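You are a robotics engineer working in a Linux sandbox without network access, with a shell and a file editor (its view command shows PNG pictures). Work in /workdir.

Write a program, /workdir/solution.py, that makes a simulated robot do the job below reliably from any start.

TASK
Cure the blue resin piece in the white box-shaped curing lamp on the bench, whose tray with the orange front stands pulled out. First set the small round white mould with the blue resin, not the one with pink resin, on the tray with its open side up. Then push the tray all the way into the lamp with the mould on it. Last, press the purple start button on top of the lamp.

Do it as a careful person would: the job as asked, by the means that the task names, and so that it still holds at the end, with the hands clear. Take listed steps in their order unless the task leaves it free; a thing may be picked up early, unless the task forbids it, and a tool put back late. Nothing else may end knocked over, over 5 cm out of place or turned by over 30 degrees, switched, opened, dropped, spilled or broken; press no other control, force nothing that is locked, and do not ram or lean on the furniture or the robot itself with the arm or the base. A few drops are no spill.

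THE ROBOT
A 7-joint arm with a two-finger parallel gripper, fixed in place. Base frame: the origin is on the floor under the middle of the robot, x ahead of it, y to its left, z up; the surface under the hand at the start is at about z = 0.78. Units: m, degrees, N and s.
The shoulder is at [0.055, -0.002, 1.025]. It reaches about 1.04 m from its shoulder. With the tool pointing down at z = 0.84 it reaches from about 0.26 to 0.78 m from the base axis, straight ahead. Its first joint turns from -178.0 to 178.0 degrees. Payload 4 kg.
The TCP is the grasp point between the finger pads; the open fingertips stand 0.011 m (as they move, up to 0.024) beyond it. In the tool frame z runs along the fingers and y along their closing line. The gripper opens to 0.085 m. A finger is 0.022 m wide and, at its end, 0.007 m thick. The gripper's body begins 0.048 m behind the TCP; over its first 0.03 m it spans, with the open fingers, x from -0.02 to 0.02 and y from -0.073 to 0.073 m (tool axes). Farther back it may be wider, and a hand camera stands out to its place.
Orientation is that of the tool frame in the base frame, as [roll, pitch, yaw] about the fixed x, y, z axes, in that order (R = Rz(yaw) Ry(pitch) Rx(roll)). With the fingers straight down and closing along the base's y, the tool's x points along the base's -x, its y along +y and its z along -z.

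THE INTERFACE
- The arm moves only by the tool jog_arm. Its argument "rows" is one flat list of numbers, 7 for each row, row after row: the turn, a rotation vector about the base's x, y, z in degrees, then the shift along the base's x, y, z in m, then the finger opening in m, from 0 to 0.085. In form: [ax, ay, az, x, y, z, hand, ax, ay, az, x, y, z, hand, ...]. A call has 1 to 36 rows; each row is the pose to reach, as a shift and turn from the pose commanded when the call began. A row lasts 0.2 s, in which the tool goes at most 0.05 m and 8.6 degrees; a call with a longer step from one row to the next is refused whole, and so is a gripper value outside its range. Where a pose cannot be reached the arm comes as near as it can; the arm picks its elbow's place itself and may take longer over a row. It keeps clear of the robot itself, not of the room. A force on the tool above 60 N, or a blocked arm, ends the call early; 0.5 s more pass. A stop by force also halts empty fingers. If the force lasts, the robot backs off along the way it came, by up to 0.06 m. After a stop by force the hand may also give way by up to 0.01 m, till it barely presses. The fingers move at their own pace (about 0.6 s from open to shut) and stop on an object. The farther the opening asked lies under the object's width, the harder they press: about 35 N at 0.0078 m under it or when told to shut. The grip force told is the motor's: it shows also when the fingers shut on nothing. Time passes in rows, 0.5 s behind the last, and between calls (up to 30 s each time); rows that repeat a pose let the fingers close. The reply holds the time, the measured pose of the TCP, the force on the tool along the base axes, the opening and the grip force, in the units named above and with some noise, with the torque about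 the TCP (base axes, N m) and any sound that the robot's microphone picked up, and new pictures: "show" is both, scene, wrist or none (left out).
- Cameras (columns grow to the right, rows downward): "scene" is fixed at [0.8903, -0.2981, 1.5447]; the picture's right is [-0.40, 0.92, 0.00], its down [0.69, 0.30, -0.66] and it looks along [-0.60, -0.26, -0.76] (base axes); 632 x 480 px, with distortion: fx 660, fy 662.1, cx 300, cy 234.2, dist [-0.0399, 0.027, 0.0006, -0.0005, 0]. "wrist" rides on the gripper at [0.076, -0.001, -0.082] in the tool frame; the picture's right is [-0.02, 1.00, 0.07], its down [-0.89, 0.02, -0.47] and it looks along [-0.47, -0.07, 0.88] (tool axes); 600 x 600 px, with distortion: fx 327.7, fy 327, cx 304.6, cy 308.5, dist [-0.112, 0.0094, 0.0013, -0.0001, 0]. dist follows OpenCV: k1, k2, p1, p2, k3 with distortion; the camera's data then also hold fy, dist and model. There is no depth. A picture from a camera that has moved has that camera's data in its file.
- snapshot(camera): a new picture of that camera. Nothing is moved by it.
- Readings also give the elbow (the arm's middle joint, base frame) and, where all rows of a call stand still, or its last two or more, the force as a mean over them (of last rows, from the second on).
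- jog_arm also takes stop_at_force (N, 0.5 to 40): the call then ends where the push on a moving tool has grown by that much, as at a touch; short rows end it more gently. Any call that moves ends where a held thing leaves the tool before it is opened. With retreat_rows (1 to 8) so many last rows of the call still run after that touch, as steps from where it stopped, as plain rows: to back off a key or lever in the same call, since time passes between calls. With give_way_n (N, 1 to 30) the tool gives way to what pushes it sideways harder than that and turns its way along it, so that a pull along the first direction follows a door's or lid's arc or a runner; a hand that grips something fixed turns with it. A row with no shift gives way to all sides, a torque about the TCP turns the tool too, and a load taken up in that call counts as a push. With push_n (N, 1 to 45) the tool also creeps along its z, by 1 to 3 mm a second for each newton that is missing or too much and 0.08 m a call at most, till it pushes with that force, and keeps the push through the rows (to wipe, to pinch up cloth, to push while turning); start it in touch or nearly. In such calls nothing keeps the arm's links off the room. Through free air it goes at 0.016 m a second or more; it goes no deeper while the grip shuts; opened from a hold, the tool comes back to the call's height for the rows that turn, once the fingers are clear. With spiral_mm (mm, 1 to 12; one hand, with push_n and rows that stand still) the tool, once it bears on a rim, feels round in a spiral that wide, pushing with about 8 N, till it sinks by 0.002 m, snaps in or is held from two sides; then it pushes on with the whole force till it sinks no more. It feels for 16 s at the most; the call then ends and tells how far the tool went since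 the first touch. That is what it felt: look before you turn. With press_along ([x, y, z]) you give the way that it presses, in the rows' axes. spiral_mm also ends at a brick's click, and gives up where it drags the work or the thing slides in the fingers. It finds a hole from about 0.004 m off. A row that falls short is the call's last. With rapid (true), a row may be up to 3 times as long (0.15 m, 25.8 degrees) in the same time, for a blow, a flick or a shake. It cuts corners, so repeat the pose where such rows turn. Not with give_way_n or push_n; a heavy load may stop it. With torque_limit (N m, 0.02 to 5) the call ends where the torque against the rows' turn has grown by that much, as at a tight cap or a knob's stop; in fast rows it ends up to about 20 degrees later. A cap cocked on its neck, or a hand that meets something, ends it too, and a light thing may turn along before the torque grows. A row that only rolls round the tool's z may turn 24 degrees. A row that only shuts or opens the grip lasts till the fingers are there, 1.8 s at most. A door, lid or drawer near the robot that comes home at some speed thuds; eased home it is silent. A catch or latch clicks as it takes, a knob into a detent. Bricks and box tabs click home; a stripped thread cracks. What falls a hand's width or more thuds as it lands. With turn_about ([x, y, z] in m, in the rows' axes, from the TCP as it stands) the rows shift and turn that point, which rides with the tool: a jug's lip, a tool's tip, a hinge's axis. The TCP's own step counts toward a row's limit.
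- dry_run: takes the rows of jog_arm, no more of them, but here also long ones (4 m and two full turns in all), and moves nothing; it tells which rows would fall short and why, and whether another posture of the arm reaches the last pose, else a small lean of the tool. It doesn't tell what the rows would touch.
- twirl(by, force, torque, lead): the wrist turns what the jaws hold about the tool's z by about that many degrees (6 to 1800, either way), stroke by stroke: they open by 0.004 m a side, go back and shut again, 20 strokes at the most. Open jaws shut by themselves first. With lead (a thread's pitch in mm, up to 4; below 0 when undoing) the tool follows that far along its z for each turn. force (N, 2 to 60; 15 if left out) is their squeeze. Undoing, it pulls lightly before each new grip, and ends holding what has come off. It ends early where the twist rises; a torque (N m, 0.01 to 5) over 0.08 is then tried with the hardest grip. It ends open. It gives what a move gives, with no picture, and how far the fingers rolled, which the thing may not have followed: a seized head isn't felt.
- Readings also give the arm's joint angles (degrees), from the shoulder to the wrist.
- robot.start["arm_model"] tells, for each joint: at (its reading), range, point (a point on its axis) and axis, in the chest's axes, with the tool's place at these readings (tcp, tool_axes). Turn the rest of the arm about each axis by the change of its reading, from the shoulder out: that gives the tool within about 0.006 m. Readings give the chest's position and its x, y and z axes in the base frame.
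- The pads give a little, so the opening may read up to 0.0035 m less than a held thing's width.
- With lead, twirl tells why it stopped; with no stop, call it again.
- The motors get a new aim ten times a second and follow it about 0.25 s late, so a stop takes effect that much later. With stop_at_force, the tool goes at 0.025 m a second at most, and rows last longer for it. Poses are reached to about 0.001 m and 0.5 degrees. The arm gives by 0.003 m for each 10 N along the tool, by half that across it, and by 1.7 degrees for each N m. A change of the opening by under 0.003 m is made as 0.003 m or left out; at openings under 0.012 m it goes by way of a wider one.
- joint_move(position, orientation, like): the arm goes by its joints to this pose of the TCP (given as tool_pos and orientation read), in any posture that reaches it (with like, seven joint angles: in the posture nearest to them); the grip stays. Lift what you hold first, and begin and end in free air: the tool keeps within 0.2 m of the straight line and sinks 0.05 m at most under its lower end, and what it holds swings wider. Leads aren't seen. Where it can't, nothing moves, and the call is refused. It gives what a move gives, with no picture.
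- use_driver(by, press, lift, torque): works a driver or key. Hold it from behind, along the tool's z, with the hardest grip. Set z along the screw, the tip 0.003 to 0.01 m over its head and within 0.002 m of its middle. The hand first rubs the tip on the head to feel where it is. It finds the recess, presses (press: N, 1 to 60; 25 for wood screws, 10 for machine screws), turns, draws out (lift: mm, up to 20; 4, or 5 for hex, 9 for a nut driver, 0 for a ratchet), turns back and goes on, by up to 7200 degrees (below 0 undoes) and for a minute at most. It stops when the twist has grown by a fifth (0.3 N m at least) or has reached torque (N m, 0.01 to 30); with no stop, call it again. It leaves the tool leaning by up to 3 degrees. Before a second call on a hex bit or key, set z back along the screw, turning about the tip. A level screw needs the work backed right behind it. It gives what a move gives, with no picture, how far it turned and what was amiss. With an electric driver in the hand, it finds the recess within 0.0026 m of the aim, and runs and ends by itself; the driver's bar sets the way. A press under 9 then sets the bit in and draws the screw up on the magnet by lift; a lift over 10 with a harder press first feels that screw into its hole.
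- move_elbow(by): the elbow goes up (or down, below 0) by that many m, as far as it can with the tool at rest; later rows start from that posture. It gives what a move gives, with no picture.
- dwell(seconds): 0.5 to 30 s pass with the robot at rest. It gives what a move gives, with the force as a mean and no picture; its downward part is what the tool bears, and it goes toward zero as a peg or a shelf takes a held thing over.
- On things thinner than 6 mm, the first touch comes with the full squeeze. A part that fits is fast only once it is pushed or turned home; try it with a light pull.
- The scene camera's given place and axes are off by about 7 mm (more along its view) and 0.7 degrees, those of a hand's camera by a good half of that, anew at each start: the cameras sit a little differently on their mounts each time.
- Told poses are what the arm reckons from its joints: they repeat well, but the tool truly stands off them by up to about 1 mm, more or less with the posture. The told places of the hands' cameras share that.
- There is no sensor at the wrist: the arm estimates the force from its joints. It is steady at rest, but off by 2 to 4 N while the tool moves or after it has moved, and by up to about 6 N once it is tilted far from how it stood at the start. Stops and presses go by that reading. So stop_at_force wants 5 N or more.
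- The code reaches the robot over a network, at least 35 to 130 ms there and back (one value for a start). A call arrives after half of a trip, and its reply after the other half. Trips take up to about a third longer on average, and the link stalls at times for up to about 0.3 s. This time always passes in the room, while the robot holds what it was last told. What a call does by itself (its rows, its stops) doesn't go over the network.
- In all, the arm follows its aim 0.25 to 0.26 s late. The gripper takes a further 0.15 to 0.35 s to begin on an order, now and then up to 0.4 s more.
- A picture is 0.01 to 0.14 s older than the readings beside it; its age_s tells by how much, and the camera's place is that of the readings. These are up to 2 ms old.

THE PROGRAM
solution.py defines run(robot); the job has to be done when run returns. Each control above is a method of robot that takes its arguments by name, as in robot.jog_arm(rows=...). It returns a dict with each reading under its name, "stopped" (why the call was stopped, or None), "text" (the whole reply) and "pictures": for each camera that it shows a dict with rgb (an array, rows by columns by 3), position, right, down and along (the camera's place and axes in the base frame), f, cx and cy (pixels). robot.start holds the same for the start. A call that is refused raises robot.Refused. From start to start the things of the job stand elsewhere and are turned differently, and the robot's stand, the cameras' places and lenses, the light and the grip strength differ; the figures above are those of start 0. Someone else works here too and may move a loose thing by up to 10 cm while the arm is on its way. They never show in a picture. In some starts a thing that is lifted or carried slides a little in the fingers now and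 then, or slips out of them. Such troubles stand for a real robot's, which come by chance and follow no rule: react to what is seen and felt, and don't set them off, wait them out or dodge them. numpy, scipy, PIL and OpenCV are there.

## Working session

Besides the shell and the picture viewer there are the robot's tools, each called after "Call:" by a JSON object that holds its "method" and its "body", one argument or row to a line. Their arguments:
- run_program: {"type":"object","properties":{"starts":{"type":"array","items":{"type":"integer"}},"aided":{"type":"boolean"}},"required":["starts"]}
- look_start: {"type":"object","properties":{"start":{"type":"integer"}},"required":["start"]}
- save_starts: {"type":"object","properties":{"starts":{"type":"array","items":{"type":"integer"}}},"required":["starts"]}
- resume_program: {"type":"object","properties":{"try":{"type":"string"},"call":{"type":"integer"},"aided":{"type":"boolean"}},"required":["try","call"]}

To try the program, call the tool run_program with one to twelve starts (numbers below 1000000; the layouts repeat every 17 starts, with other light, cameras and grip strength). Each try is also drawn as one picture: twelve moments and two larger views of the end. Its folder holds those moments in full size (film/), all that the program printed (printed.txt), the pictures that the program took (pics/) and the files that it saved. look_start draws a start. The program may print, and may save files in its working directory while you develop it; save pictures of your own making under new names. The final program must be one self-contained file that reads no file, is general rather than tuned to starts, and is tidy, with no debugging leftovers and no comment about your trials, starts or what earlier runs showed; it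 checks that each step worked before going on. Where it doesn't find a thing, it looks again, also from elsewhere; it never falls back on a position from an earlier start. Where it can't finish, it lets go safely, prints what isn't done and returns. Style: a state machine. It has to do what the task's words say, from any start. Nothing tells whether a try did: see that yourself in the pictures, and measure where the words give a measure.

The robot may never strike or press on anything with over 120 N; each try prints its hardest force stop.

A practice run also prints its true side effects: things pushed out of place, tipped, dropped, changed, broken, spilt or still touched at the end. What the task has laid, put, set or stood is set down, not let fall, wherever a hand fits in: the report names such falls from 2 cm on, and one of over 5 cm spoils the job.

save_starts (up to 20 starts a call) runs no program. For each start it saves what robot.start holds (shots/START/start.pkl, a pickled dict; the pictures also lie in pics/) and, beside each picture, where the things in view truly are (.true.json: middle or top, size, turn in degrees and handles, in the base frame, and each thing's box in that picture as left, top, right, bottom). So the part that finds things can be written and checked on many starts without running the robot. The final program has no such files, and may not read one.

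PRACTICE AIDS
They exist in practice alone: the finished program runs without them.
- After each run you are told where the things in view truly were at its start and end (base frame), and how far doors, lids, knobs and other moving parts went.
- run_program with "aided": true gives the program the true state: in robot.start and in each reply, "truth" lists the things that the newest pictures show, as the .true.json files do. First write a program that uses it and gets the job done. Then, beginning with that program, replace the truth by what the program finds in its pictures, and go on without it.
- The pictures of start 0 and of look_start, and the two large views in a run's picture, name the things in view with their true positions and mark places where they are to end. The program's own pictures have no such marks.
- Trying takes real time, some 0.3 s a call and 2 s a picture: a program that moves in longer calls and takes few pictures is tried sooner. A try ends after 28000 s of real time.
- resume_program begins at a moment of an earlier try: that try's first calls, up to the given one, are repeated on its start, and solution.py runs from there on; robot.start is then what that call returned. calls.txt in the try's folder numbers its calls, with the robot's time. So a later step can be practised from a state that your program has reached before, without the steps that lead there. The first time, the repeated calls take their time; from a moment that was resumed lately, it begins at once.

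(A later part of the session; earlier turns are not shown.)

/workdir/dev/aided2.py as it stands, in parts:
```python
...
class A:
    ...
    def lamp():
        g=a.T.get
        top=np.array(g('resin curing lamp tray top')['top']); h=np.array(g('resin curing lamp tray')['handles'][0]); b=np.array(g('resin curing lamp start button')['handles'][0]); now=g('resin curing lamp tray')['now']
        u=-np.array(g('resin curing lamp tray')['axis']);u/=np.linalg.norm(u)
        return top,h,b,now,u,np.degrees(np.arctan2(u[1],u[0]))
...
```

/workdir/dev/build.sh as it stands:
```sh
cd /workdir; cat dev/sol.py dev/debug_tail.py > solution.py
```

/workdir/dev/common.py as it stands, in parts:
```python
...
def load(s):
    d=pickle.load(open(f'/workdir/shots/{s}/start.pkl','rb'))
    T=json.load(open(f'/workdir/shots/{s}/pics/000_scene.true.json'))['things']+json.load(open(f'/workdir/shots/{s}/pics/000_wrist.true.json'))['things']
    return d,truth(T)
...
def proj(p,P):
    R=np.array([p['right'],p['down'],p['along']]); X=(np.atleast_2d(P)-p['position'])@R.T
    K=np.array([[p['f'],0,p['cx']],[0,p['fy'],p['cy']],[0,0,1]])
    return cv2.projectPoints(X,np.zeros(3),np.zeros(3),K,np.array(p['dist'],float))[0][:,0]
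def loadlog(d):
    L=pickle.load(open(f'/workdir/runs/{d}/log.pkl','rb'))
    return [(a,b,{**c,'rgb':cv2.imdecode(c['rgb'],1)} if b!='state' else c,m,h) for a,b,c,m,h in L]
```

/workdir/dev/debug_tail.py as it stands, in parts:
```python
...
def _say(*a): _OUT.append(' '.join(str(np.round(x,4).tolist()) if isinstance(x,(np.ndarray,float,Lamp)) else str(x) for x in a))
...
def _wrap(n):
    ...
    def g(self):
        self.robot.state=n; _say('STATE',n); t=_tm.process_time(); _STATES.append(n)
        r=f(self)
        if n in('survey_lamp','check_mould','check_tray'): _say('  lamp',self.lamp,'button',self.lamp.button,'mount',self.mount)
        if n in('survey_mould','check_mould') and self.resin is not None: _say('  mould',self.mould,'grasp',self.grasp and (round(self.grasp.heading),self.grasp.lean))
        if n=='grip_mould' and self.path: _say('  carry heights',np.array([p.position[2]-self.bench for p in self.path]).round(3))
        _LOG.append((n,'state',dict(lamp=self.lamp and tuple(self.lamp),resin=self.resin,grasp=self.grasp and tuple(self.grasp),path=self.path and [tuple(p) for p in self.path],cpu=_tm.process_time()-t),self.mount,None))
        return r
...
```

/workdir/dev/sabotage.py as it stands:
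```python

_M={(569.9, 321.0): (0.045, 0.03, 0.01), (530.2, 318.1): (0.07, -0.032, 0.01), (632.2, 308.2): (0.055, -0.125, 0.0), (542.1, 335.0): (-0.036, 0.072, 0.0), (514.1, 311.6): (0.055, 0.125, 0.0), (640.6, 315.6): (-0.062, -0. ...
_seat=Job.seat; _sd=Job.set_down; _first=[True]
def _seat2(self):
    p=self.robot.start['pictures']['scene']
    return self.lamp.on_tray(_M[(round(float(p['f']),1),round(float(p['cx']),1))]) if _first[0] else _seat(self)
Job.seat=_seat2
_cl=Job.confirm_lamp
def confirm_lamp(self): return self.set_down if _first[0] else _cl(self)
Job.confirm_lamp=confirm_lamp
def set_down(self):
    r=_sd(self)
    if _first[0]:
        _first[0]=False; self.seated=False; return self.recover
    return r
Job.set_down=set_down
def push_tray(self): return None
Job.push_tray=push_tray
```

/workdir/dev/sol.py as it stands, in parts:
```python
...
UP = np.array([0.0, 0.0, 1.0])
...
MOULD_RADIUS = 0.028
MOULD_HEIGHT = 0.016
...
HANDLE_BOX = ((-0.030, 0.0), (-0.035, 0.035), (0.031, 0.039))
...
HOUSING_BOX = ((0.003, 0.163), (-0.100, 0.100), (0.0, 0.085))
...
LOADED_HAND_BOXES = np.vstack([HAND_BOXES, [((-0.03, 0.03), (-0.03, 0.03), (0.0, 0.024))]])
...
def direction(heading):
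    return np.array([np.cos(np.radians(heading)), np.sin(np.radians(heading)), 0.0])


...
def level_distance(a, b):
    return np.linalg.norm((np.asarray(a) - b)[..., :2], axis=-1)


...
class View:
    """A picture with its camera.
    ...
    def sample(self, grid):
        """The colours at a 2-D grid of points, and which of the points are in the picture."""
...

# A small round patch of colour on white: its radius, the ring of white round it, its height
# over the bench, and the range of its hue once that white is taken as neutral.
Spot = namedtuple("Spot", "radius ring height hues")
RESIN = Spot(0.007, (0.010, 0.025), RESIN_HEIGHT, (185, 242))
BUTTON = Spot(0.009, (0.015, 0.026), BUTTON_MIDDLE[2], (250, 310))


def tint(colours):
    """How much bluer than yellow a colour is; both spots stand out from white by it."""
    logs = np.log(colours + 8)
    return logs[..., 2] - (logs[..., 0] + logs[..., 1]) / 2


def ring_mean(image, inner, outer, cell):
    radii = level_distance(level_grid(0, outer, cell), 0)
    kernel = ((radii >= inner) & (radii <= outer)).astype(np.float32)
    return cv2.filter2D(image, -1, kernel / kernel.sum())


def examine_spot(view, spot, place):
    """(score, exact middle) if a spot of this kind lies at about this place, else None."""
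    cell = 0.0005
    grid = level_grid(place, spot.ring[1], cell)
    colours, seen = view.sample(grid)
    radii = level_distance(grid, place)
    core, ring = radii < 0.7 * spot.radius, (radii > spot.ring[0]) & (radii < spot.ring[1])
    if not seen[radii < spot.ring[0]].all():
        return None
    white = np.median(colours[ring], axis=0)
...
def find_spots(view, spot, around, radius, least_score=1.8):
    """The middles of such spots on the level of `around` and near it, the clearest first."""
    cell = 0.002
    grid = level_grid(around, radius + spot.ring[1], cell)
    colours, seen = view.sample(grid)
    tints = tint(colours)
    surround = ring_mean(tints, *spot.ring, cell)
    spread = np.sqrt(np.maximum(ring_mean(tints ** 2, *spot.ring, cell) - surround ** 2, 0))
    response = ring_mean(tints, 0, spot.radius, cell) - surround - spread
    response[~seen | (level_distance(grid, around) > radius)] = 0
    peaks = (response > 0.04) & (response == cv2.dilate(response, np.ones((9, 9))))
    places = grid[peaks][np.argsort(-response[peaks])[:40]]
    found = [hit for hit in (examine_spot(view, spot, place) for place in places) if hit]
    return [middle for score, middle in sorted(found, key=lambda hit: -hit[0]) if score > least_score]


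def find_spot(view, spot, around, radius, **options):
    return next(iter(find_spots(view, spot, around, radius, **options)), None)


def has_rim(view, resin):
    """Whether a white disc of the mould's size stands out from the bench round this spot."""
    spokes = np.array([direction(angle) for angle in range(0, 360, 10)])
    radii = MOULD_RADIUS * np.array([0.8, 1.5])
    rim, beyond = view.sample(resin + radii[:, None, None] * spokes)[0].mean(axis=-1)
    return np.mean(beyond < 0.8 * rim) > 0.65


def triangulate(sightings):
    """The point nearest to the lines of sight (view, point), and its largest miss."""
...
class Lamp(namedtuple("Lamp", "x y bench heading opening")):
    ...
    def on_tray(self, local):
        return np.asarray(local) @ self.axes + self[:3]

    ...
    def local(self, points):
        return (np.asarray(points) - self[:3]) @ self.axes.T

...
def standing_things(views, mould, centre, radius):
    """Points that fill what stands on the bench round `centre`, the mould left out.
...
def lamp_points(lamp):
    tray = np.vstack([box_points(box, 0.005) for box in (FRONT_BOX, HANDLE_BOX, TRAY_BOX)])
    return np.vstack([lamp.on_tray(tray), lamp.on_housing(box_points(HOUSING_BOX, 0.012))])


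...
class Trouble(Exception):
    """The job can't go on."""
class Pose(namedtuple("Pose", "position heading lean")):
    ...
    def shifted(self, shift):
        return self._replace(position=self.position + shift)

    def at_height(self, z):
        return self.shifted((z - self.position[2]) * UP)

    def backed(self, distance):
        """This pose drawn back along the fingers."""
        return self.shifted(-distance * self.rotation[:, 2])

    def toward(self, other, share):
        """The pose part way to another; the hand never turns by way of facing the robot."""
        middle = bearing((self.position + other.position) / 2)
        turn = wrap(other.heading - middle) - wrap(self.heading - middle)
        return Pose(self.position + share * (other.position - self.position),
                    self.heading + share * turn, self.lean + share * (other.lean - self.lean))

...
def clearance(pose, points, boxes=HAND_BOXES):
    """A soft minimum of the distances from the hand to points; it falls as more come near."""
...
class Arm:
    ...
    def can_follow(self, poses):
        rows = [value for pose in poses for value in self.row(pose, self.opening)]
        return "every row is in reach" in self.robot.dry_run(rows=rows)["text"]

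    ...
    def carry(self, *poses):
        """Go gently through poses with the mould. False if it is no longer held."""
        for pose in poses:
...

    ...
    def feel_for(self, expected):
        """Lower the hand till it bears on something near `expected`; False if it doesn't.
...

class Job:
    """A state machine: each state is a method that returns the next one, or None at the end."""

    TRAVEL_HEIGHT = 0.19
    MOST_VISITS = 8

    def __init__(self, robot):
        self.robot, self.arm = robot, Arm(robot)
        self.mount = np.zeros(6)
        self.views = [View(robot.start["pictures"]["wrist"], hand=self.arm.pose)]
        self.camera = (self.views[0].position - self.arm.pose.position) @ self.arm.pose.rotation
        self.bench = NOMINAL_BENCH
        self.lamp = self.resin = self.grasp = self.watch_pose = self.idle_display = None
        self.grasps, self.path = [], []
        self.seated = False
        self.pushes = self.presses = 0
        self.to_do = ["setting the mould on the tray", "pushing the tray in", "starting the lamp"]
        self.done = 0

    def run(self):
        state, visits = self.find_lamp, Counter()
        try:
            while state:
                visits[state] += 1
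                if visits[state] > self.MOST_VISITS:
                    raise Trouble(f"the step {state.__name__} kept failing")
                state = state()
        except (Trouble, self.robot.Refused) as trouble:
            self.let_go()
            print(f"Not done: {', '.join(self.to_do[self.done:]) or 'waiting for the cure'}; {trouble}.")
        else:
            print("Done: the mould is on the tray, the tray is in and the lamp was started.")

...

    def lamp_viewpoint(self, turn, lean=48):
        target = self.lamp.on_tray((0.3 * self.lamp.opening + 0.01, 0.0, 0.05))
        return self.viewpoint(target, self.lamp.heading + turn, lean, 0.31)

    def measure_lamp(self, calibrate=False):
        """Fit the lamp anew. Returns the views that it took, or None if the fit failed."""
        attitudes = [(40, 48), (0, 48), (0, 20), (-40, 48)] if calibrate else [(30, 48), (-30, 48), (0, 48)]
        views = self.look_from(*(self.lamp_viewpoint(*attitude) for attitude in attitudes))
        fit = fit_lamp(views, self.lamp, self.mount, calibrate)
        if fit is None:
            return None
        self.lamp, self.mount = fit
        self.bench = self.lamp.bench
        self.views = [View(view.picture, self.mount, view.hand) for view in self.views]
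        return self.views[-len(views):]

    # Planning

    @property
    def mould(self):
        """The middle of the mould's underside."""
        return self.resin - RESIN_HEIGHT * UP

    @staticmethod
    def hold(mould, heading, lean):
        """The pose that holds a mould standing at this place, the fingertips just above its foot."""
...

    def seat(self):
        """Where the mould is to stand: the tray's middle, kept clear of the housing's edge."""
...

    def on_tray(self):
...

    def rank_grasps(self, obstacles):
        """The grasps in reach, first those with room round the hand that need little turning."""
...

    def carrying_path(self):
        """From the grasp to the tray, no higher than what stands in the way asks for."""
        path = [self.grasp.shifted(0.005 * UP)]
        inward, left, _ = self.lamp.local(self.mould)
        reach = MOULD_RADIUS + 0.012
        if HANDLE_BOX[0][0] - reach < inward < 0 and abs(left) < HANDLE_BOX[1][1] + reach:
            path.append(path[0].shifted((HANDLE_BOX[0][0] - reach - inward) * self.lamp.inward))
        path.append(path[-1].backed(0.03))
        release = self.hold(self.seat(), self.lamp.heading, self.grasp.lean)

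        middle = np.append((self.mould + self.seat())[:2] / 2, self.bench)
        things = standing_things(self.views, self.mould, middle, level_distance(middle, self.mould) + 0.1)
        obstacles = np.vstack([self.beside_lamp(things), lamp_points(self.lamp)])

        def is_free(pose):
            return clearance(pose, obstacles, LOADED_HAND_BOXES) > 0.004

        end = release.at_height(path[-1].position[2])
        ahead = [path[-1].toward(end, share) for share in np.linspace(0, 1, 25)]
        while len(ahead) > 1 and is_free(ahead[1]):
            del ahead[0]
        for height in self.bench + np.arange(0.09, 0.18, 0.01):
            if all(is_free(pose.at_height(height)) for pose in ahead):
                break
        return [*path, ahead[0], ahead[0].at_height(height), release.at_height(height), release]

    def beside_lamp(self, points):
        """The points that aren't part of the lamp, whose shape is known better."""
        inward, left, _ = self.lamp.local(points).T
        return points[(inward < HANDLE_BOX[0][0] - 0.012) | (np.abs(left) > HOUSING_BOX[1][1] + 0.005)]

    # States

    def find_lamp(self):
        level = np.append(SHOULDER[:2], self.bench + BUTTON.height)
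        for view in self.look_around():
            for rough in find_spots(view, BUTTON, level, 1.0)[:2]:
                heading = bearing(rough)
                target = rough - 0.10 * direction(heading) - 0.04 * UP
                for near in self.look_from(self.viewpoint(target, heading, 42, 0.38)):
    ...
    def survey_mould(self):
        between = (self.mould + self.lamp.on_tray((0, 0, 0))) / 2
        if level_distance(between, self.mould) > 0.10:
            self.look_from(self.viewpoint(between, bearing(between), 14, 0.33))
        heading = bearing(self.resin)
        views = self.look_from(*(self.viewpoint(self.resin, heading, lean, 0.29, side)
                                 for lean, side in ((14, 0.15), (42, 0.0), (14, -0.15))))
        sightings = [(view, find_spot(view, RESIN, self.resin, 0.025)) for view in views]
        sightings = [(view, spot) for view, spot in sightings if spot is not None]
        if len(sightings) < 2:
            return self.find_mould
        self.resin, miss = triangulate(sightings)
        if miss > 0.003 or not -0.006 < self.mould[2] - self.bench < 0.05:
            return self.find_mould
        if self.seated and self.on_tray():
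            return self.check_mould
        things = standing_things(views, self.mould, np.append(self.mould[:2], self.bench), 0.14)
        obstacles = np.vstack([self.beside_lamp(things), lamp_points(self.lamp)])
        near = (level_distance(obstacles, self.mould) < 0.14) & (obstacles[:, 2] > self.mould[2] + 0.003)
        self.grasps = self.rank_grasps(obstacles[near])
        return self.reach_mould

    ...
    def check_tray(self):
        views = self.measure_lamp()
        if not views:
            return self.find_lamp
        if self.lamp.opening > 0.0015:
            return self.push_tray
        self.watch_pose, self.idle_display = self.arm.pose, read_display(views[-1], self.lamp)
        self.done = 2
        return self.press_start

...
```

```bash
cd /workdir && python - <<'EOF'
p='dev/sol.py'; s=open(p).read()
def rep(a,b):
    global s
    assert s.count(a)==1,(s.count(a),a)
    s=s.replace(a,b)
rep('''        if self.lamp.opening > 0.0015:
            return self.push_tray
''','''        if self.lamp.opening > (0.0015 if self.pushes < 2 else 0.003):
            if self.pushes == self.MOST_PUSHES:
                raise Trouble("the tray won't go all the way in")
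            self.done = 1
            return self.push_tray
''')
rep('''    MOST_VISITS = 8
''','''    MOST_VISITS = 10
    MOST_PUSHES = 3
''')
open(p,'w').write(s)
EOF
python -m pyflakes dev/sol.py 2>&1 | head; awk 'length>104{print FILENAME": "FNR": "length}' dev/sol.py; wc -l dev/sol.py; sed -n '/    def reach_mould/,/    def check_tray/p' dev/sol.py
```

```text
python3.13: No module named pyflakes
dev/sol.py: 608: 105
dev/sol.py: 668: 108
dev/sol.py: 731: 106
dev/sol.py: 803: 105
dev/sol.py: 828: 108
977 dev/sol.py
    def reach_mould(self):
        if not self.grasps:
            raise Trouble("the arm can't take the mould to the tray")
        self.grasp = self.grasps[0]
        self.arm.swing(self.hover(self.grasp))
        if not self.arm.can_follow([self.grasp, *self.carrying_path()]):
            return self.change_grasp
        self.arm.move(self.grasp.backed(0.025), AROUND_MOULD, speed=0.10)
        if not self.still_at(RESIN, self.resin):
            return self.find_mould
        return self.grip_mould

    def change_grasp(self):
        """This grasp is blocked or out of reach: strike off the ones like it."""
        _, heading, lean = self.grasp
        self.grasps = [other for other in self.grasps
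                       if abs(other.heading - heading) + 2 * abs(other.lean - lean) > 25]
        self.rise()
        return self.reach_mould

    def grip_mould(self):
        """Touch what the mould stands on, then leave room for the fingers, which lengthen as they close."""
        room = TIP_LENGTH[GRIP] - TIP_LENGTH[AROUND_MOULD] + 0.002
        self.arm.move(self.grasp, speed=0.025, touch=10)
        touched = self.arm.feel_for(self.grasp.shifted(-room * UP))
        error = self.arm.pose.position[2] + room - self.grasp.position[2]
        if not touched:
            return self.find_mould
        if error > 0.004:
            return self.change_grasp
        self.grasp = self.grasp.shifted(error * UP)
        self.arm.move(self.grasp)
        self.path = self.carrying_path()
        if not self.still_at(RESIN, self.resin):
            return self.find_mould
        self.arm.set_fingers(GRIP)
        self.seated = False
        return self.carry_mould if self.arm.holding else self.recover

    def carry_mould(self):
        return self.confirm_lamp if self.arm.carry(*self.path[:-1]) else self.recover

    def confirm_lamp(self):
        """See that the lamp hasn't moved; glare can hide its button from one place."""
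        for left in (0.0, -0.04):
            if not self.arm.carry(self.path[-2].shifted(left * self.lamp.axes[1])):
                return self.recover
            if self.still_at(BUTTON, self.lamp.button):
                return self.set_down
        return self.put_back

    def put_back(self):
        """The tray isn't where it was measured: return the mould to where it stood."""
        lifted = self.arm.pose.at_height(self.path[-2].position[2])
        if self.arm.carry(lifted, *self.path[-2::-1]):
            self.arm.feel_for(self.grasp)
        self.arm.set_fingers(AROUND_MOULD)
        return self.find_lamp

    def recover(self):
        """The fingers are empty: open them, and let a dropped mould come to rest."""
        self.arm.set_fingers(AROUND_MOULD)
        self.rise()
        self.arm.rest(2.0)
        self.views.append(self.look())
        return self.find_mould

    def set_down(self):
        over_tray, release = self.path[-2:]
        if not (self.arm.carry(over_tray, release.shifted(0.025 * UP)) and self.arm.feel_for(release)):
            return self.put_back if self.arm.holding else self.recover
        self.arm.set_fingers(AROUND_MOULD)
        self.resin, self.seated = self.seat() + RESIN_HEIGHT * UP, True
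        return self.check_mould

    def check_mould(self):
        views = self.measure_lamp()
        if not views:
            return self.find_lamp
        sightings = [(view, find_spot(view, RESIN, self.resin, 0.05)) for view in views]
        sightings = [(view, spot) for view, spot in sightings if spot is not None]
        if len(sightings) < 2:
            return self.find_mould
        self.resin, _ = triangulate(sightings)
        if not self.on_tray():
            return self.survey_mould
        self.done = 1
        return self.push_tray

    def push_tray(self):
        """Ease the tray home. The lamp slides on the bench too lightly for the stop to be felt."""
        lamp = self.lamp
        contact = Pose.placing((FINGER_HALF_WIDTH + HANDLE_RADIUS, 0.0, 0.010),
                               lamp.on_tray(HANDLE_MIDDLE), lamp.heading, 18)
        home = contact.shifted(lamp.opening * lamp.inward)
        ready = contact.shifted(-0.012 * lamp.inward)
        self.arm.move(ready.backed(0.13), PUSHER)
        if not self.pushes and not self.still_at(RESIN, self.resin):
            self.done = 0
            return self.check_mould
        self.arm.move(ready, speed=0.08)
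        if lamp.opening > 0.01:
            self.arm.move(home.shifted(-0.008 * lamp.inward), speed=0.025, touch=40)
        self.arm.move(home.shifted((0.003 + 0.002 * self.pushes) * lamp.inward), speed=0.003, touch=40)
        self.pushes += 1
        self.arm.move(self.arm.pose.shifted(-0.015 * lamp.inward), speed=0.05)
        self.lamp = Lamp.from_button(lamp.button, lamp.heading, 0.0)
        return self.check_tray

    def check_tray(self):
```

```bash
cd /workdir && python - <<'EOF'
p='dev/sol.py'; s=open(p).read()
def rep(a,b):
    global s
    assert s.count(a)==1,(s.count(a),a)
    s=s.replace(a,b)
a=s.index('    def carrying_path(self):'); b=s.index('    def beside_lamp(self')
s=s[:a]+'''    def plan_route(self):
        """From the grasp to the tray, no higher than what stands in the way asks for."""
        lift = [self.grasp.shifted(0.005 * UP)]
        inward, left, _ = self.lamp.local(self.mould)
        reach = MOULD_RADIUS + 0.012
        under_handle = HANDLE_BOX[0][0] - reach < inward < 0 and abs(left) < HANDLE_BOX[1][1] + reach
        if under_handle:
            lift.append(lift[0].shifted((HANDLE_BOX[0][0] - reach - inward) * self.lamp.inward))
        lift.append(lift[-1].backed(0.03))
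        release = self.hold(self.seat(), self.lamp.heading, self.grasp.lean)

        middle = (self.mould + self.seat()) / 2
        obstacles = self.obstacles(self.views, middle, level_distance(middle, self.mould) + 0.1)

        def is_free(pose):
            return clearance(pose, obstacles, LOADED_HAND_BOXES) > 0.004

        end = release.at_height(lift[-1].position[2])
        ahead = [lift[-1].toward(end, share) for share in np.linspace(0, 1, 25)]
        while len(ahead) > 1 and is_free(ahead[1]):
            del ahead[0]
        for height in self.bench + np.arange(0.09, 0.18, 0.01):
            if all(is_free(pose.at_height(height)) for pose in ahead):
                break
        return Route(lift, [ahead[0], ahead[0].at_height(height)], release.at_height(height), release)

'''+s[b:]
a=s.index('    def beside_lamp(self'); b=s.index('    # States')
s=s[:a]+'''    def obstacles(self, views, centre, radius):
        """Points of the things seen round a place, and of the lamp, whose shape is known better."""
        things = standing_things(views, self.mould, np.append(centre[:2], self.bench), radius)
        inward, left, _ = self.lamp.local(things).T
        beside_lamp = (inward < HANDLE_BOX[0][0] - 0.012) | (np.abs(left) > HOUSING_BOX[1][1] + 0.005)
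        return np.vstack([things[beside_lamp], lamp_points(self.lamp)])

'''+s[b:]
rep('''        things = standing_things(views, self.mould, np.append(self.mould[:2], self.bench), 0.14)
        obstacles = np.vstack([self.beside_lamp(things), lamp_points(self.lamp)])
        near = (level_distance(obstacles, self.mould) < 0.14) & (obstacles[:, 2] > self.mould[2] + 0.003)
        self.grasps = self.rank_grasps(obstacles[near])
''','''        points = self.obstacles(views, self.mould, 0.14)
        near = (level_distance(points, self.mould) < 0.14) & (points[:, 2] > self.mould[2] + 0.003)
        self.grasps = self.rank_grasps(points[near])
''')
rep('''class Job:
''','''# The way of the mould: two lists of poses, then two single ones.
Route = namedtuple("Route", "lift across over_tray release")


class Job:
''')
rep('''        self.lamp = self.resin = self.grasp = self.watch_pose = self.idle_display = None
        self.grasps, self.path = [], []
        self.seated = False
''','''        self.lamp = self.resin = self.grasp = self.route = None
        self.watch_pose = self.idle_display = None
        self.grasps = []
        self.seated = False
''')
rep('''        if not self.arm.can_follow([self.grasp, *self.carrying_path()]):
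''','''        lift, across, over_tray, release = self.plan_route()
        if not self.arm.can_follow([self.grasp, *lift, *across, over_tray, release]):
''')
rep('''        self.path = self.carrying_path()
''','''        self.route = self.plan_route()
''')
rep('''"""Touch what the mould stands on, then leave room for the fingers, which lengthen as they close."""''',
    '''"""Touch what the mould stands on, then rise: the fingers lengthen as they close."""''')
rep('''        touched = self.arm.feel_for(self.grasp.shifted(-room * UP))
        error = self.arm.pose.position[2] + room - self.grasp.position[2]
        if not touched:
            return self.find_mould
''','''        if not self.arm.feel_for(self.grasp.shifted(-room * UP)):
            return self.find_mould
        error = self.arm.pose.position[2] + room - self.grasp.position[2]
''')
rep('''        return self.confirm_lamp if self.arm.carry(*self.path[:-1]) else self.recover
''','''        if not self.arm.carry(*self.route.lift, *self.route.across, self.route.over_tray):
            return self.recover
        return self.confirm_lamp
''')
rep('''self.arm.carry(self.path[-2].shifted(left''','''self.arm.carry(self.route.over_tray.shifted(left''')
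rep('''        """The tray isn't where it was measured: return the mould to where it stood."""
        lifted = self.arm.pose.at_height(self.path[-2].position[2])
        if self.arm.carry(lifted, *self.path[-2::-1]):
''','''        """Return the mould to where it stood, so that the lamp can be measured anew."""
        height, down = self.route.over_tray.position[2], self.route.lift[::-1]
        if self.arm.carry(self.arm.pose.at_height(height), down[0].at_height(height), *down):
''')
rep('''        over_tray, release = self.path[-2:]
        if not (self.arm.carry(over_tray, release.shifted(0.025 * UP)) and self.arm.feel_for(release)):
''','''        _, _, over_tray, release = self.route
        held = self.arm.carry(over_tray, release.shifted(0.025 * UP))
        if not (held and self.arm.feel_for(release)):
''')
rep('''        attitudes = [(40, 48), (0, 48), (0, 20), (-40, 48)] if calibrate else [(30, 48), (-30, 48), (0, 48)]
''','''        attitudes = ([(40, 48), (0, 48), (0, 20), (-40, 48)] if calibrate
                     else [(30, 48), (-30, 48), (0, 48)])
''')
rep('''    def lamp_viewpoint(self, turn, lean=48):''','''    def lamp_viewpoint(self, turn, lean):''')
rep('''            print(f"Not done: {', '.join(self.to_do[self.done:]) or 'waiting for the cure'}; {trouble}.")
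''','''            print(f"Not done: {', '.join(self.STEPS[self.done:])}; {trouble}.")
''')
rep('''        self.to_do = ["setting the mould on the tray", "pushing the tray in", "starting the lamp"]
''','')
rep('''    TRAVEL_HEIGHT = 0.19
''','''    STEPS = ("setting the mould on the tray", "pushing the tray in", "starting the lamp", "the cure")
    TRAVEL_HEIGHT = 0.19
''')
# one helper for the two triangulations of the resin
rep('''        sightings = [(view, find_spot(view, RESIN, self.resin, 0.025)) for view in views]
        sightings = [(view, spot) for view, spot in sightings if spot is not None]
        if len(sightings) < 2:
            return self.find_mould
        self.resin, miss = triangulate(sightings)
        if miss > 0.003 or not -0.006 < self.mould[2] - self.bench < 0.05:
            return self.find_mould
''','''        if not self.measure_mould(views, 0.025):
            return self.find_mould
''')
rep('''        sightings = [(view, find_spot(view, RESIN, self.resin, 0.05)) for view in views]
        sightings = [(view, spot) for view, spot in sightings if spot is not None]
        if len(sightings) < 2:
            return self.find_mould
        self.resin, _ = triangulate(sightings)
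''','''        if not self.measure_mould(views, 0.05):
            return self.find_mould
''')
rep('''    # Planning
''','''    def measure_mould(self, views, search):
        """Place the resin anew from several views. False if they don't agree."""
        sightings = [(view, find_spot(view, RESIN, self.resin, search)) for view in views]
        sightings = [(view, spot) for view, spot in sightings if spot is not None]
        if len(sightings) < 2:
            return False
        self.resin, miss = triangulate(sightings)
        return miss < 0.003 and -0.006 < self.mould[2] - self.bench < 0.05

    # Planning
''')
assert 'self.path' not in s
open(p,'w').write(s)
p='dev/debug_tail.py'; s=open(p).read()
rep("        if n=='grip_mould' and self.path: _say('  carry heights',np.array([p.position[2]-self.bench for p in self.path]).round(3))\n","")
rep("path=self.path and [tuple(p) for p in self.path]","path=self.route and [tuple(self.route.release)]")
open(p,'w').write(s)

# harness: blocked grasp beside the tray (41), forced Trouble in mid-carry (45), lamp doubted once (46)
import pickle
key=lambda s:(lambda p:(round(float(p['f']),1),round(float(p['cx']),1)))(pickle.load(open(f'shots/{s}/start.pkl','rb'))['pictures']['scene'])
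open('dev/sabotage.py','w').write(f'''
_K={ {key(s):s for s in (41,45,46)} }
def _which(self):
    p=self.robot.start['pictures']['scene']; return _K[(round(float(p['f']),1),round(float(p['cx']),1))]
_seat=Job.seat; _sd=Job.set_down; _first=[True]
Job.seat=lambda self: self.lamp.on_tray((0.055,-0.125,0.0)) if _first[0] and _which(self)==41 else _seat(self)
_cl=Job.confirm_lamp; _sa=Job.still_at
def confirm_lamp(self):
    if _which(self)==45: raise Trouble('forced')
    if _which(self)==46 and _first[0]:
        _first[0]=False; Job.still_at=lambda *a: _sa(*a) and False
        r=_cl(self); Job.still_at=_sa; return r
    return self.set_down if _first[0] else _cl(self)
Job.confirm_lamp=confirm_lamp
def set_down(self):
    r=_sd(self)
    if _first[0]:
        _first[0]=False; self.seated=False; return self.recover
    return r
Job.set_down=set_down
def push_tray(self): return None
Job.push_tray=push_tray
''')
EOF
cat dev/sol.py dev/debug_tail.py dev/sabotage.py > solution.py; python -c "import solution"; cat > dev/t10.py <<'EOF'
from common import *
import sol,glob
from sol import *
M=[]
for d in sorted(glob.glob('/workdir/runs/01[013]_*')):
    L=loadlog(d.split('/')[-1]); vs=[]
    for a,b,c,m,h in L:
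        if b=='wrist' and a=='check_mould': vs.append(View(c,m))
        if b=='state' and a=='check_mould':
            S=[(v,find_spot(v,RESIN,c['resin'],0.05)) for v in vs]; S=[x for x in S if x[1] is not None]; M.append((len(S),1000*triangulate(S)[1])); vs=[]
M=np.array(M); print(len(M),M.min(0),M.max(0))
EOF
cd dev; python t10.py
```

```text
31 [3.     0.0334] [3.     0.4032]
```

Call:
{"method": "run_program", "body": {
  "starts": [41,45,46],
  "aided": true
}}

```text
start 41: the program ran to its end; ended at 195 s after 124 calls; force stops 0; side effects: none; picture: runs/014_start41/film.png
truly, at the start (base frame, m): resin mould middle [0.121, -0.49, 0.79], turned -131.0 degrees; resin curing lamp tray top top [0.513, -0.604, 0.792], turned -137.0 degrees; resin curing lamp tray middle [0.497, -0.587, 0.797], slid to 0.1183 (shut 0.0, open 0.125); resin curing lamp start button middle [0.523, -0.702, 0.869], slid to -0.0 (shut 0.0, open 0.003); resin mould middle [0.281, -0.552, 0.79], turned -47.0 degrees; paint bottle middle [0.458, -0.31, 0.831], turned -4.0 degrees; leather patch middle [0.209, -0.636, 0.783], turned -36.0 degrees
truly, at the end (base frame, m): resin mould middle [0.412, -0.672, 0.79], turned 177.0 degrees; resin curing lamp tray top top [0.513, -0.604, 0.792], turned -137.0 degrees; resin curing lamp tray middle [0.497, -0.587, 0.797], slid to 0.1183 (shut 0.0, open 0.125); resin curing lamp start button middle [0.523, -0.702, 0.869], slid to -0.0 (shut 0.0, open 0.003); embossing roller bed middle [0.308, -0.764, 0.82], slid to 0.0005 (shut 0.0, open 0.175); resin mould middle [0.281, -0.552, 0.79], turned -47.0 degrees; leather patch middle [0.209, -0.636, 0.783], turned -36.0 degrees; embossing roller crank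 middle [0.297, -0.862, 0.86], turned to 1.2 degrees (shut 0.0, open 450.0); embossing roller middle [0.323, -0.858, 0.844], turned -171.0 degrees; resin curing lamp middle [0.601, -0.697, 0.824], turned -137.0 degrees; leather patch middle [0.122, -0.69, 0.783], turned -54.0 degrees; paint bottle middle [0.458, -0.31, 0.831], turned -4.0 degrees; resin curing lamp plug middle [0.715, -0.819, 0.892], turned -137.0 degrees; resin curing lamp cord middle [0.692, -0.795, 0.812]; paint shaker power switch middle [0.697, -0.453, 0.828], turned to -0.0 degrees (shut 0.0, open 48.0); stamping top drawer middle [0.274, -0.419, 0.643], slid to 0.0 (shut 0.0, open 0.39)
truly, parts that move: resin curing lamp tray slides from 0 (shut) to 125 (open) mm: 118.3 at the start, 118.3 to 118.3 on the way, 118.3 at the end; resin curing lamp start button slides from 0 (shut) to 3 (open) mm: -0 at the start, -0 to -0 on the way, -0 at the end; embossing roller bed slides from 0 (shut) to 175 (open) mm: 0 at the start, 0 to 0.5 on the way, 0.5 at the end; paint shaker power switch turns from 0 (shut) to 48 (open) degrees: -0 at the start, -0 to -0 on the way, -0 at the end; stamping top drawer slides from 0 (shut) to 390 (open) mm: 0 at the start, 0 to 0 on the way, 0 at the end; paint shaker cup turns from 0 (shut) to 360 (open) degrees: 0 at the start, 0 to 0 on the way, 0 at the end; embossing roller crank turns from 0 (shut) to 450 (open) degrees: 0 at the start, 0 to 1.2 on the way, 1.2 at the end; stamping second drawer slides from 0 (shut) to 390 (open) mm: 0 at the start, 0 to 0 on the way, 0 at the end
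Not done: setting the mould on the tray, pushing the tray in, starting the lamp, the cure; the arm fell short of a pose.
find_lamp survey_lamp find_mould survey_mould reach_mould grip_mould carry_mould set_down recover find_mould survey_mould reach_mould grip_mould change_grasp reach_mould grip_mould change_grasp reach_mould grip_mould change_grasp reach_mould grip_mould change_grasp reach_mould grip_mould change_grasp

start 45: the program ran to its end; ended at 93 s after 53 calls; force stops 0; side effects: none; picture: runs/014_start45/film.png
truly, at the start (base frame, m): resin mould middle [0.332, -0.617, 0.787], turned -125.0 degrees; resin curing lamp tray top top [0.532, -0.536, 0.789], turned -133.0 degrees; resin curing lamp tray middle [0.515, -0.521, 0.794], slid to 0.1218 (shut 0.0, open 0.125); resin curing lamp start button middle [0.55, -0.636, 0.866], slid to -0.0 (shut 0.0, open 0.003); paint bottle middle [0.487, -0.316, 0.828], turned 10.0 degrees; paint bottle middle [0.537, -0.187, 0.828], turned -9.0 degrees; bead dish middle [0.65, -0.145, 0.8], turned -43.0 degrees; paint shaker power switch middle [0.709, -0.377, 0.826], turned to -0.0 degrees (shut 0.0, open 48.0); paint shaker cup middle [0.77, -0.376, 0.856], turned to 0.0 degrees (shut 0.0, open 360.0); lid middle [0.732, -0.051, 0.858], turned -133.0 degrees; paint shaker middle [0.77, -0.376, 0.812], turned -133.0 degrees; pony bead jar middle [0.732, -0.051, 0.821], turned -133.0 degrees; brush water pot middle [0.806, -0.162, 0.826], turned -43.0 degrees
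truly, at the end (base frame, m): resin mould middle [0.332, -0.618, 0.787], turned -124.0 degrees; resin curing lamp tray top top [0.532, -0.536, 0.789], turned -133.0 degrees; resin curing lamp tray middle [0.515, -0.521, 0.794], slid to 0.1218 (shut 0.0, open 0.125); resin curing lamp start button middle [0.55, -0.636, 0.866], slid to -0.0 (shut 0.0, open 0.003); resin mould middle [0.222, -0.583, 0.787], turned -43.0 degrees; leather patch middle [0.155, -0.671, 0.781], turned -32.0 degrees; embossing roller bed middle [0.243, -0.823, 0.817], slid to 0.0 (shut 0.0, open 0.175); leather patch middle [0.072, -0.73, 0.781], turned -50.0 degrees; embossing roller middle [0.312, -0.888, 0.842], turned -133.0 degrees; embossing roller crank middle [0.293, -0.908, 0.857], turned to 0.0 degrees (shut 0.0, open 450.0); resin curing lamp middle [0.628, -0.627, 0.822], turned -133.0 degrees; paint bottle middle [0.487, -0.316, 0.828], turned 10.0 degrees; paint sponge middle [0.112, -0.91, 0.794]; badge front middle [-0.002, -0.802, 0.781], turned -43.0 degrees; paint sponge middle [0.178, -0.972, 0.794]
truly, parts that move: resin curing lamp tray slides from 0 (shut) to 125 (open) mm: 121.8 at the start, 121.8 to 121.8 on the way, 121.8 at the end; resin curing lamp start button slides from 0 (shut) to 3 (open) mm: -0 at the start, -0 to -0 on the way, -0 at the end; paint shaker power switch turns from 0 (shut) to 48 (open) degrees: -0 at the start, -0 to -0 on the way, -0 at the end; paint shaker cup turns from 0 (shut) to 360 (open) degrees: 0 at the start, 0 to 0 on the way, 0 at the end; embossing roller bed slides from 0 (shut) to 175 (open) mm: 0 at the start, 0 to 0 on the way, 0 at the end; embossing roller crank turns from 0 (shut) to 450 (open) degrees: 0 at the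 start, 0 to 0 on the way, 0 at the end
Not done: setting the mould on the tray, pushing the tray in, starting the lamp, the cure; forced.
find_lamp survey_lamp find_mould survey_mould reach_mould grip_mould carry_mould put_back

start 46: the program ran to its end; ended at 149 s after 98 calls; force stops 0; side effects: mould1 tipped; picture: runs/014_start46/film.png
truly, at the start (base frame, m): resin mould middle [0.081, -0.443, 0.787], turned 134.0 degrees; resin curing lamp tray top top [0.413, -0.63, 0.789], turned -140.0 degrees; resin curing lamp tray middle [0.398, -0.612, 0.794], slid to 0.1146 (shut 0.0, open 0.125); resin curing lamp start button middle [0.414, -0.726, 0.866], slid to -0.0 (shut 0.0, open 0.003); resin mould middle [0.101, -0.629, 0.787], turned -50.0 degrees
truly, at the end (base frame, m): resin mould middle [0.303, -0.561, 0.787], turned 20.0 degrees; resin curing lamp tray top top [0.413, -0.63, 0.789], turned -140.0 degrees; resin curing lamp tray middle [0.398, -0.613, 0.794], slid to 0.1143 (shut 0.0, open 0.125); resin curing lamp start button middle [0.414, -0.726, 0.866], slid to -0.0 (shut 0.0, open 0.003); lid middle [0.665, -0.167, 0.858], turned -140.0 degrees; pony bead jar middle [0.665, -0.167, 0.82], turned -140.0 degrees; bead dish middle [0.572, -0.25, 0.799], turned -50.0 degrees; invoice middle [0.775, 0.029, 0.779], its own corners [[0.6, 0.011, 0.779], [0.749, -0.145, 0.779], [0.95, 0.048, 0.779], [0.801, 0.204, 0.779]], 100% lying open; brush water pot middle [0.725, -0.286, 0.826], turned -50.0 degrees; paint bottle middle [0.48, -0.34, 0.828], turned -58.0 degrees; paint bottle middle [0.394, -0.314, 0.828], turned -29.0 degrees; lid middle [0.852, -0.219, 0.82], turned -50.0 degrees; bag topper middle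 [0.567, 0.273, 0.779], its own corners [[0.513, 0.297, 0.779], [0.569, 0.214, 0.779], [0.569, 0.214, 0.779], [0.513, 0.297, 0.779]], 56% lying open; snap-lid paint pot middle [0.852, -0.219, 0.8], turned -50.0 degrees
truly, parts that move: resin curing lamp tray slides from 0 (shut) to 125 (open) mm: 114.6 at the start, 114.3 to 114.6 on the way, 114.3 at the end; resin curing lamp start button slides from 0 (shut) to 3 (open) mm: -0 at the start, -0 to -0 on the way, -0 at the end; paint shaker power switch turns from 0 (shut) to 48 (open) degrees: -0 at the start, -0 to -0 on the way, -0 at the end; stamping top drawer slides from 0 (shut) to 390 (open) mm: 0 at the start, 0 to 0 on the way, 0 at the end; paint shaker cup turns from 0 (shut) to 360 (open) degrees: 0 at the start, 0 to 0 on the way, 0 at the end; embossing roller bed slides from 0 (shut) to 175 (open) mm: 0 at the start, 0 to 0 on the way, 0 at the end; embossing roller crank turns from 0 (shut) to 450 (open) degrees: 0 at the start, 0 to 0 on the way, 0 at the end
Not done: setting the mould on the tray, pushing the tray in, starting the lamp, the cure; the mould with the blue resin wasn't found open side up.
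find_lamp survey_lamp find_mould survey_mould reach_mould grip_mould carry_mould recover find_mould
```

```bash
cd /workdir && F='s/ \[[-0-9, ]*\] / /; s/: the .*//; s/jog_a//'; sed -n '/STATE carry_mould/,$p' runs/014_start46/out.txt | awk '/STATE recover/{exit} {print}' | sed "$F"; echo; sed -n '/STATE recover/,$p' runs/014_start41/out.txt | grep -B1 -E "change_grasp" | grep jog | sed 's/: the .*//; s/jog_a//'; tail -3 runs/014_start41/out.txt | cut -c1-150; python - <<'EOF'
import pickle
L=pickle.load(open('runs/014_start41/log.pkl','rb'))
print([(round(c['grasp'][1]-c['lamp'][3]),c['grasp'][2]) for a,b,c,_,_ in L if b=='state' and a=='reach_mould'])
EOF
cp runs/014_start46/solution.py dev/sab46.py; python - <<'EOF'
import sys; sys.path.insert(0,'/workdir/dev')
from common import *
ims=[]
for r in ('014_start46','012_start40'):
    L=loadlog(r); k=[i for i,x in enumerate(L) if x[0]=='recover' and x[1]=='wrist'][0]
    W=[x[2]['rgb'] for x in L[k:] if x[1]=='wrist']
    ims+= [cv2.resize(w,(320,320),interpolation=cv2.INTER_AREA)[...,::-1] for w in W[:2]]
cv2.imwrite('/workdir/dev/v.png',np.hstack(ims))
EOF
```

```text
STATE carry_mould
    73.9 [0.0801, -0.4408, 0.8107] F [-0.5, -0.5, -1.5] w 0.0524 15.1   
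    75.7 [0.0758, -0.4361, 0.8408] F [-2.2, 0.2, -0.1] w 0.0524 15.5   
    79.4 [0.2717, -0.5476, 0.8398] F [-0.8, 1.0, -1.7] w 0.0524 15.6   
    81.4 [0.2716, -0.547, 0.88] F [-3.0, 0.8, -0.8] w 0.0524 15.0   
    83.2 [0.3441, -0.5885, 0.8776] F [-0.9, -0.6, -1.0] w 0.0464 0.0 stopped in row 6

    132.0 [0.4174, -0.661, 0.8223] F [-0.7, -0.6, 0.8] w 0.0756 0.9 [-53, 65, 3, 42, 18, 62, -63] stopped in row 6
    145.5 [0.4138, -0.6624, 0.8266] F [0.0, 2.2, 2.0] w 0.0756 0.4 [-58, 64, 0, 41, 12, 63, -43] stopped in row 5
    158.9 [0.4107, -0.659, 0.828] F [-1.0, -2.6, 3.4] w 0.0756 0.4 [-57, 58, 2, 58, 11, 45, -30] stopped in row 6
    172.1 [0.4079, -0.6619, 0.8356] F [-0.4, 1.6, 2.1] w 0.0752 0.3 [-62, 60, 0, 48, 2, 55, -8] stopped in row 5
    191.5 [0.4052, -0.68, 0.8176] F [-1.6, -0.3, 5.3] w 0.0784 0.6 [-65, 63, 2, 45, -8, 55, 28] stopped in row 6
STATE change_grasp
   jog_a 193.3 [0.3706, -0.6503, 0.9719] F [-0.8, -1.9, -0.3] w 0.0756 0.0 [-66, 50, 2, 46, -7, 68, 29]   
   jog_a 194.5 [0.3709, -0.6506, 0.9721] F [-0.8, -1.4, 0.1] w 0.0853 0.1 [-66, 50, 2, 46, -7, 68, 29]   
[(56, 16), (-63, 22), (-49, 16), (-35, 22), (-21, 16), (7, 16)]
```

View /workdir/dev/v.png

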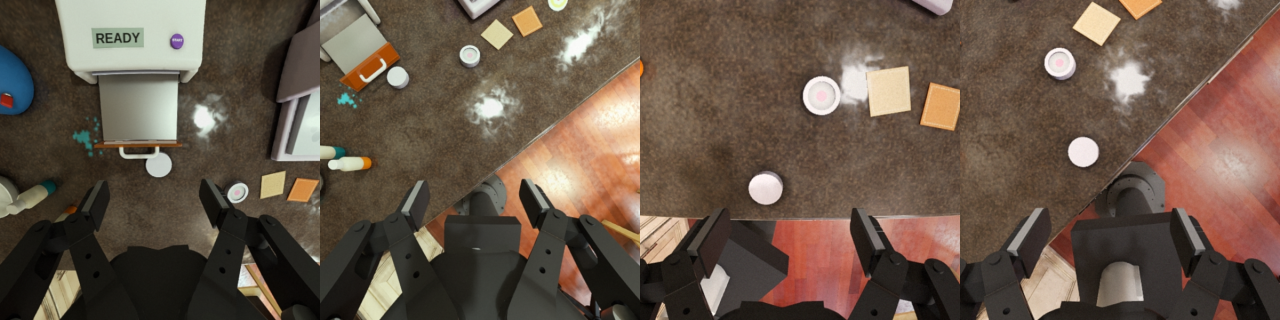

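```bash
cd /workdir && cp dev/sol.py dev/sol_v14.py && python - <<'EOF'
p='dev/sol.py'; s=open(p).read()
def rep(a,b,n=1):
    global s
    assert s.count(a)==n,(s.count(a),a)
    s=s.replace(a,b)
rep('''# A small round patch of colour on white: its radius, the ring of white round it, its height
# over the bench, and the range of its hue once that white is taken as neutral.
''','''# A round patch: its radius, the plain ring round it, its height over the bench, and for colour
# on white the range of its hue once that white is taken as neutral. Without hues it is white.
''')
rep('''(250, 310))
''','''(250, 310))
UNDERSIDE = Spot(MOULD_RADIUS, (0.032, 0.042), MOULD_HEIGHT, None)
''')
rep('''"""How much bluer than yellow a colour is; both spots stand out from white by it."""''','''"""How much bluer than yellow a colour is; resin and button stand out from white by it."""''')
rep('''def ring_mean(''','''def whiteness(colours):
    return np.log(colours.min(axis=-1) + 8)


def ring_mean(''')
rep('''def examine_spot(view, spot, place):
    """(score, exact middle) if a spot of this kind lies at about this place, else None."""''','''def spokes(middle, radii):
    """Points at these radii round a middle, one column for each of 36 directions."""
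    return middle + np.multiply.outer(radii, [direction(angle) for angle in range(0, 360, 10)])


def examine_disc(view, spot, place):
    """(score, exact middle) if a plain white disc of this size lies about here, else None."""
    radii = np.arange(0.001, spot.ring[1], 0.0005)
    grid = spokes(place, radii)
    colours, seen = view.sample(grid)
    face = colours[radii < 0.7 * spot.radius].reshape(-1, 3)
    white = np.median(face, axis=0)
    if not seen[radii < spot.radius].all() or white.min() < max(70, 0.75 * white.max()):
        return None
    if np.percentile(np.ptp(face / white, axis=1), 90) > 0.05:
        return None
    edge = grid[(colours.min(axis=-1) < 0.7 * white.min()).argmax(axis=0), np.arange(36)]
    circle = least_squares(lambda x: level_distance(edge, x) - x[2], [*place[:2], spot.radius],
                           loss="cauchy", f_scale=0.0005)
    roundness = np.mean(np.abs(circle.fun) < 0.001)
    if roundness < 0.5 or not 0.88 < circle.x[2] / spot.radius < 1.15:
        return None
    return 5 * roundness, np.append(circle.x[:2], place[2])


def examine_spot(view, spot, place):
    """(score, exact middle) if a coloured spot of this kind lies about here, else None."""''')
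rep('''    tints = tint(colours)
    surround = ring_mean(tints, *spot.ring, cell)
    spread = np.sqrt(np.maximum(ring_mean(tints ** 2, *spot.ring, cell) - surround ** 2, 0))
    response = ring_mean(tints, 0, spot.radius, cell) - surround - spread
''','''    values, examine = (tint(colours), examine_spot) if spot.hues else (whiteness(colours), examine_disc)
    surround = ring_mean(values, *spot.ring, cell)
    spread = np.sqrt(np.maximum(ring_mean(values ** 2, *spot.ring, cell) - surround ** 2, 0))
    response = ring_mean(values, 0, spot.radius, cell) - surround - spread
''')
rep('''(examine_spot(view, spot, place) for place in places)''','''(examine(view, spot, place) for place in places)''')
rep('''    spokes = np.array([direction(angle) for angle in range(0, 360, 10)])
    radii = MOULD_RADIUS * np.array([0.8, 1.5])
    rim, beyond = view.sample(resin + radii[:, None, None] * spokes)[0].mean(axis=-1)
''','''    rim, beyond = view.sample(spokes(middle, MOULD_RADIUS * np.array([0.8, 1.5])))[0].mean(axis=-1)
''')
rep('def has_rim(view, resin):','def has_rim(view, middle):')
open(p,'w').write(s)
EOF
cat > dev/t11.py <<'EOF'
from common import *
import sol,glob,time
from sol import *
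for r,T in (('014_start46',[0.303,-0.561,0.795]),('012_start40',[0.103,-0.308,0.798])):
    L=loadlog(r); k=[i for i,x in enumerate(L) if x[0]=='recover' and x[1]=='wrist'][0]; out=[]
    for a,b,c,m,h in L[k:]:
        if b=='state': continue
        v=View(c,m) if b=='wrist' else View(c); px=proj(c,np.array(T))[0]
        f=find_spots(v,UNDERSIDE,np.array([0.06,0,T[2]]),0.85)
        inview=v.sample(np.array([[T]]))[1][0,0]
        if f or inview: out.append('%s%s:%s'%(b[0],px.astype(int),[(int(1000*level_distance(q,T)),round(float((examine_disc(v,UNDERSIDE,q) or [0])[0]),1)) for q in f]))
    print(r,' '.join(out))
n=0;t=time.time();bad=[]
for d in sorted(glob.glob('/workdir/runs/01[013]_*')):
    L=loadlog(d.split('/')[-1]); z=[c['lamp'][2] for a,b,c,m,h in L if b=='state'][-1]
    for a,b,c,m,h in L:
        if b!='state' and a in('find_mould','survey_mould','reach_mould'):
            v=View(c,m) if b=='wrist' else View(c); n+=1
            for q in find_spots(v,UNDERSIDE,np.array([0.06,0,z+0.016]),0.85): bad.append((d[-3:],b[0],q[:2].round(2).tolist()))
print(n,'views',(time.time()-t)/n,'false',len(bad),bad[:30])
EOF
cd dev; python t11.py
```

```text
014_start46 w[294 310]:[(0, 4.4)] s[370 279]:[(11, 4.6)] w[142 142]:[(2, 3.8)] w[140 143]:[(2, 4.0)] w[140 143]:[(2, 3.9)] w[301 100]:[(2, 4.3)] w[303 245]:[(1, 4.6)] w[108 149]:[(2, 3.6)] w[114 291]:[(2, 3.6)] w[482 168]:[(3, 4.6)] w[479 305]:[(1, 4.2)] w[ -1 414]:[] w[579 305]:[(3, 4.6)] w[394 230]:[(0, 4.6)] w[575 429]:[(2, 4.6)]
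012_start40 w[235 349]:[(0, 5.0)] s[294 360]:[(4, 3.9)] w[230 277]:[(0, 5.0)] w[229 277]:[(0, 4.9)] w[229 278]:[(0, 4.7)] w[401 339]:[(0, 5.0)] w[403 527]:[(2, 4.6)] w[272 319]:[(0, 5.0)] w[270 513]:[(2, 4.4)] w[496 414]:[(0, 5.0)] w[496 593]:[] w[151 367]:[(1, 0.0)] w[148 556]:[(3, 3.5)] w[528 517]:[]
310 views 0.20986298899496755 false 84 [('100', 'w', [0.16, -0.63]), ('101', 'w', [0.16, -0.46]), ('101', 'w', [0.16, -0.46]), ('101', 'w', [0.16, -0.46]), ('102', 'w', [0.22, -0.49]), ('102', 'w', [0.22, -0.49]), ('102', 'w', [0.81, -0.17]), ('102', 'w', [0.22, -0.49]), ('102', 'w', [0.81, -0.17]), ('102', 'w', [0.22, -0.49]), ('102', 'w', [0.81, -0.17]), ('102', 'w', [0.22, -0.49]), ('103', 'w', [0.17, -0.56]), ('103', 'w', [0.17, -0.56]), ('103', 'w', [0.17, -0.56]), ('103', 'w', [0.17, -0.56]), ('104', 'w', [0.21, -0.58]), ('104', 'w', [0.21, -0.59]), ('104', 'w', [0.21, -0.59]), ('105', 'w', [0.24, -0.6]), ('105', 'w', [0.37, -0.27]), ('106', 'w', [0.12, -0.45]), ('106', 'w', [0.12, -0.45]), ('107', 'w', [0.34, -0.47]), ('107', 'w', [0.11, -0.07]), ('108', 'w', [0.14, -0.48]), ('108', 'w', [0.13, -0.48]), ('109', 'w', [0.28, -0.55]), ('110', 'w', [0.34, -0.54]), ('111', 'w', [0.12, -0.5])]
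```

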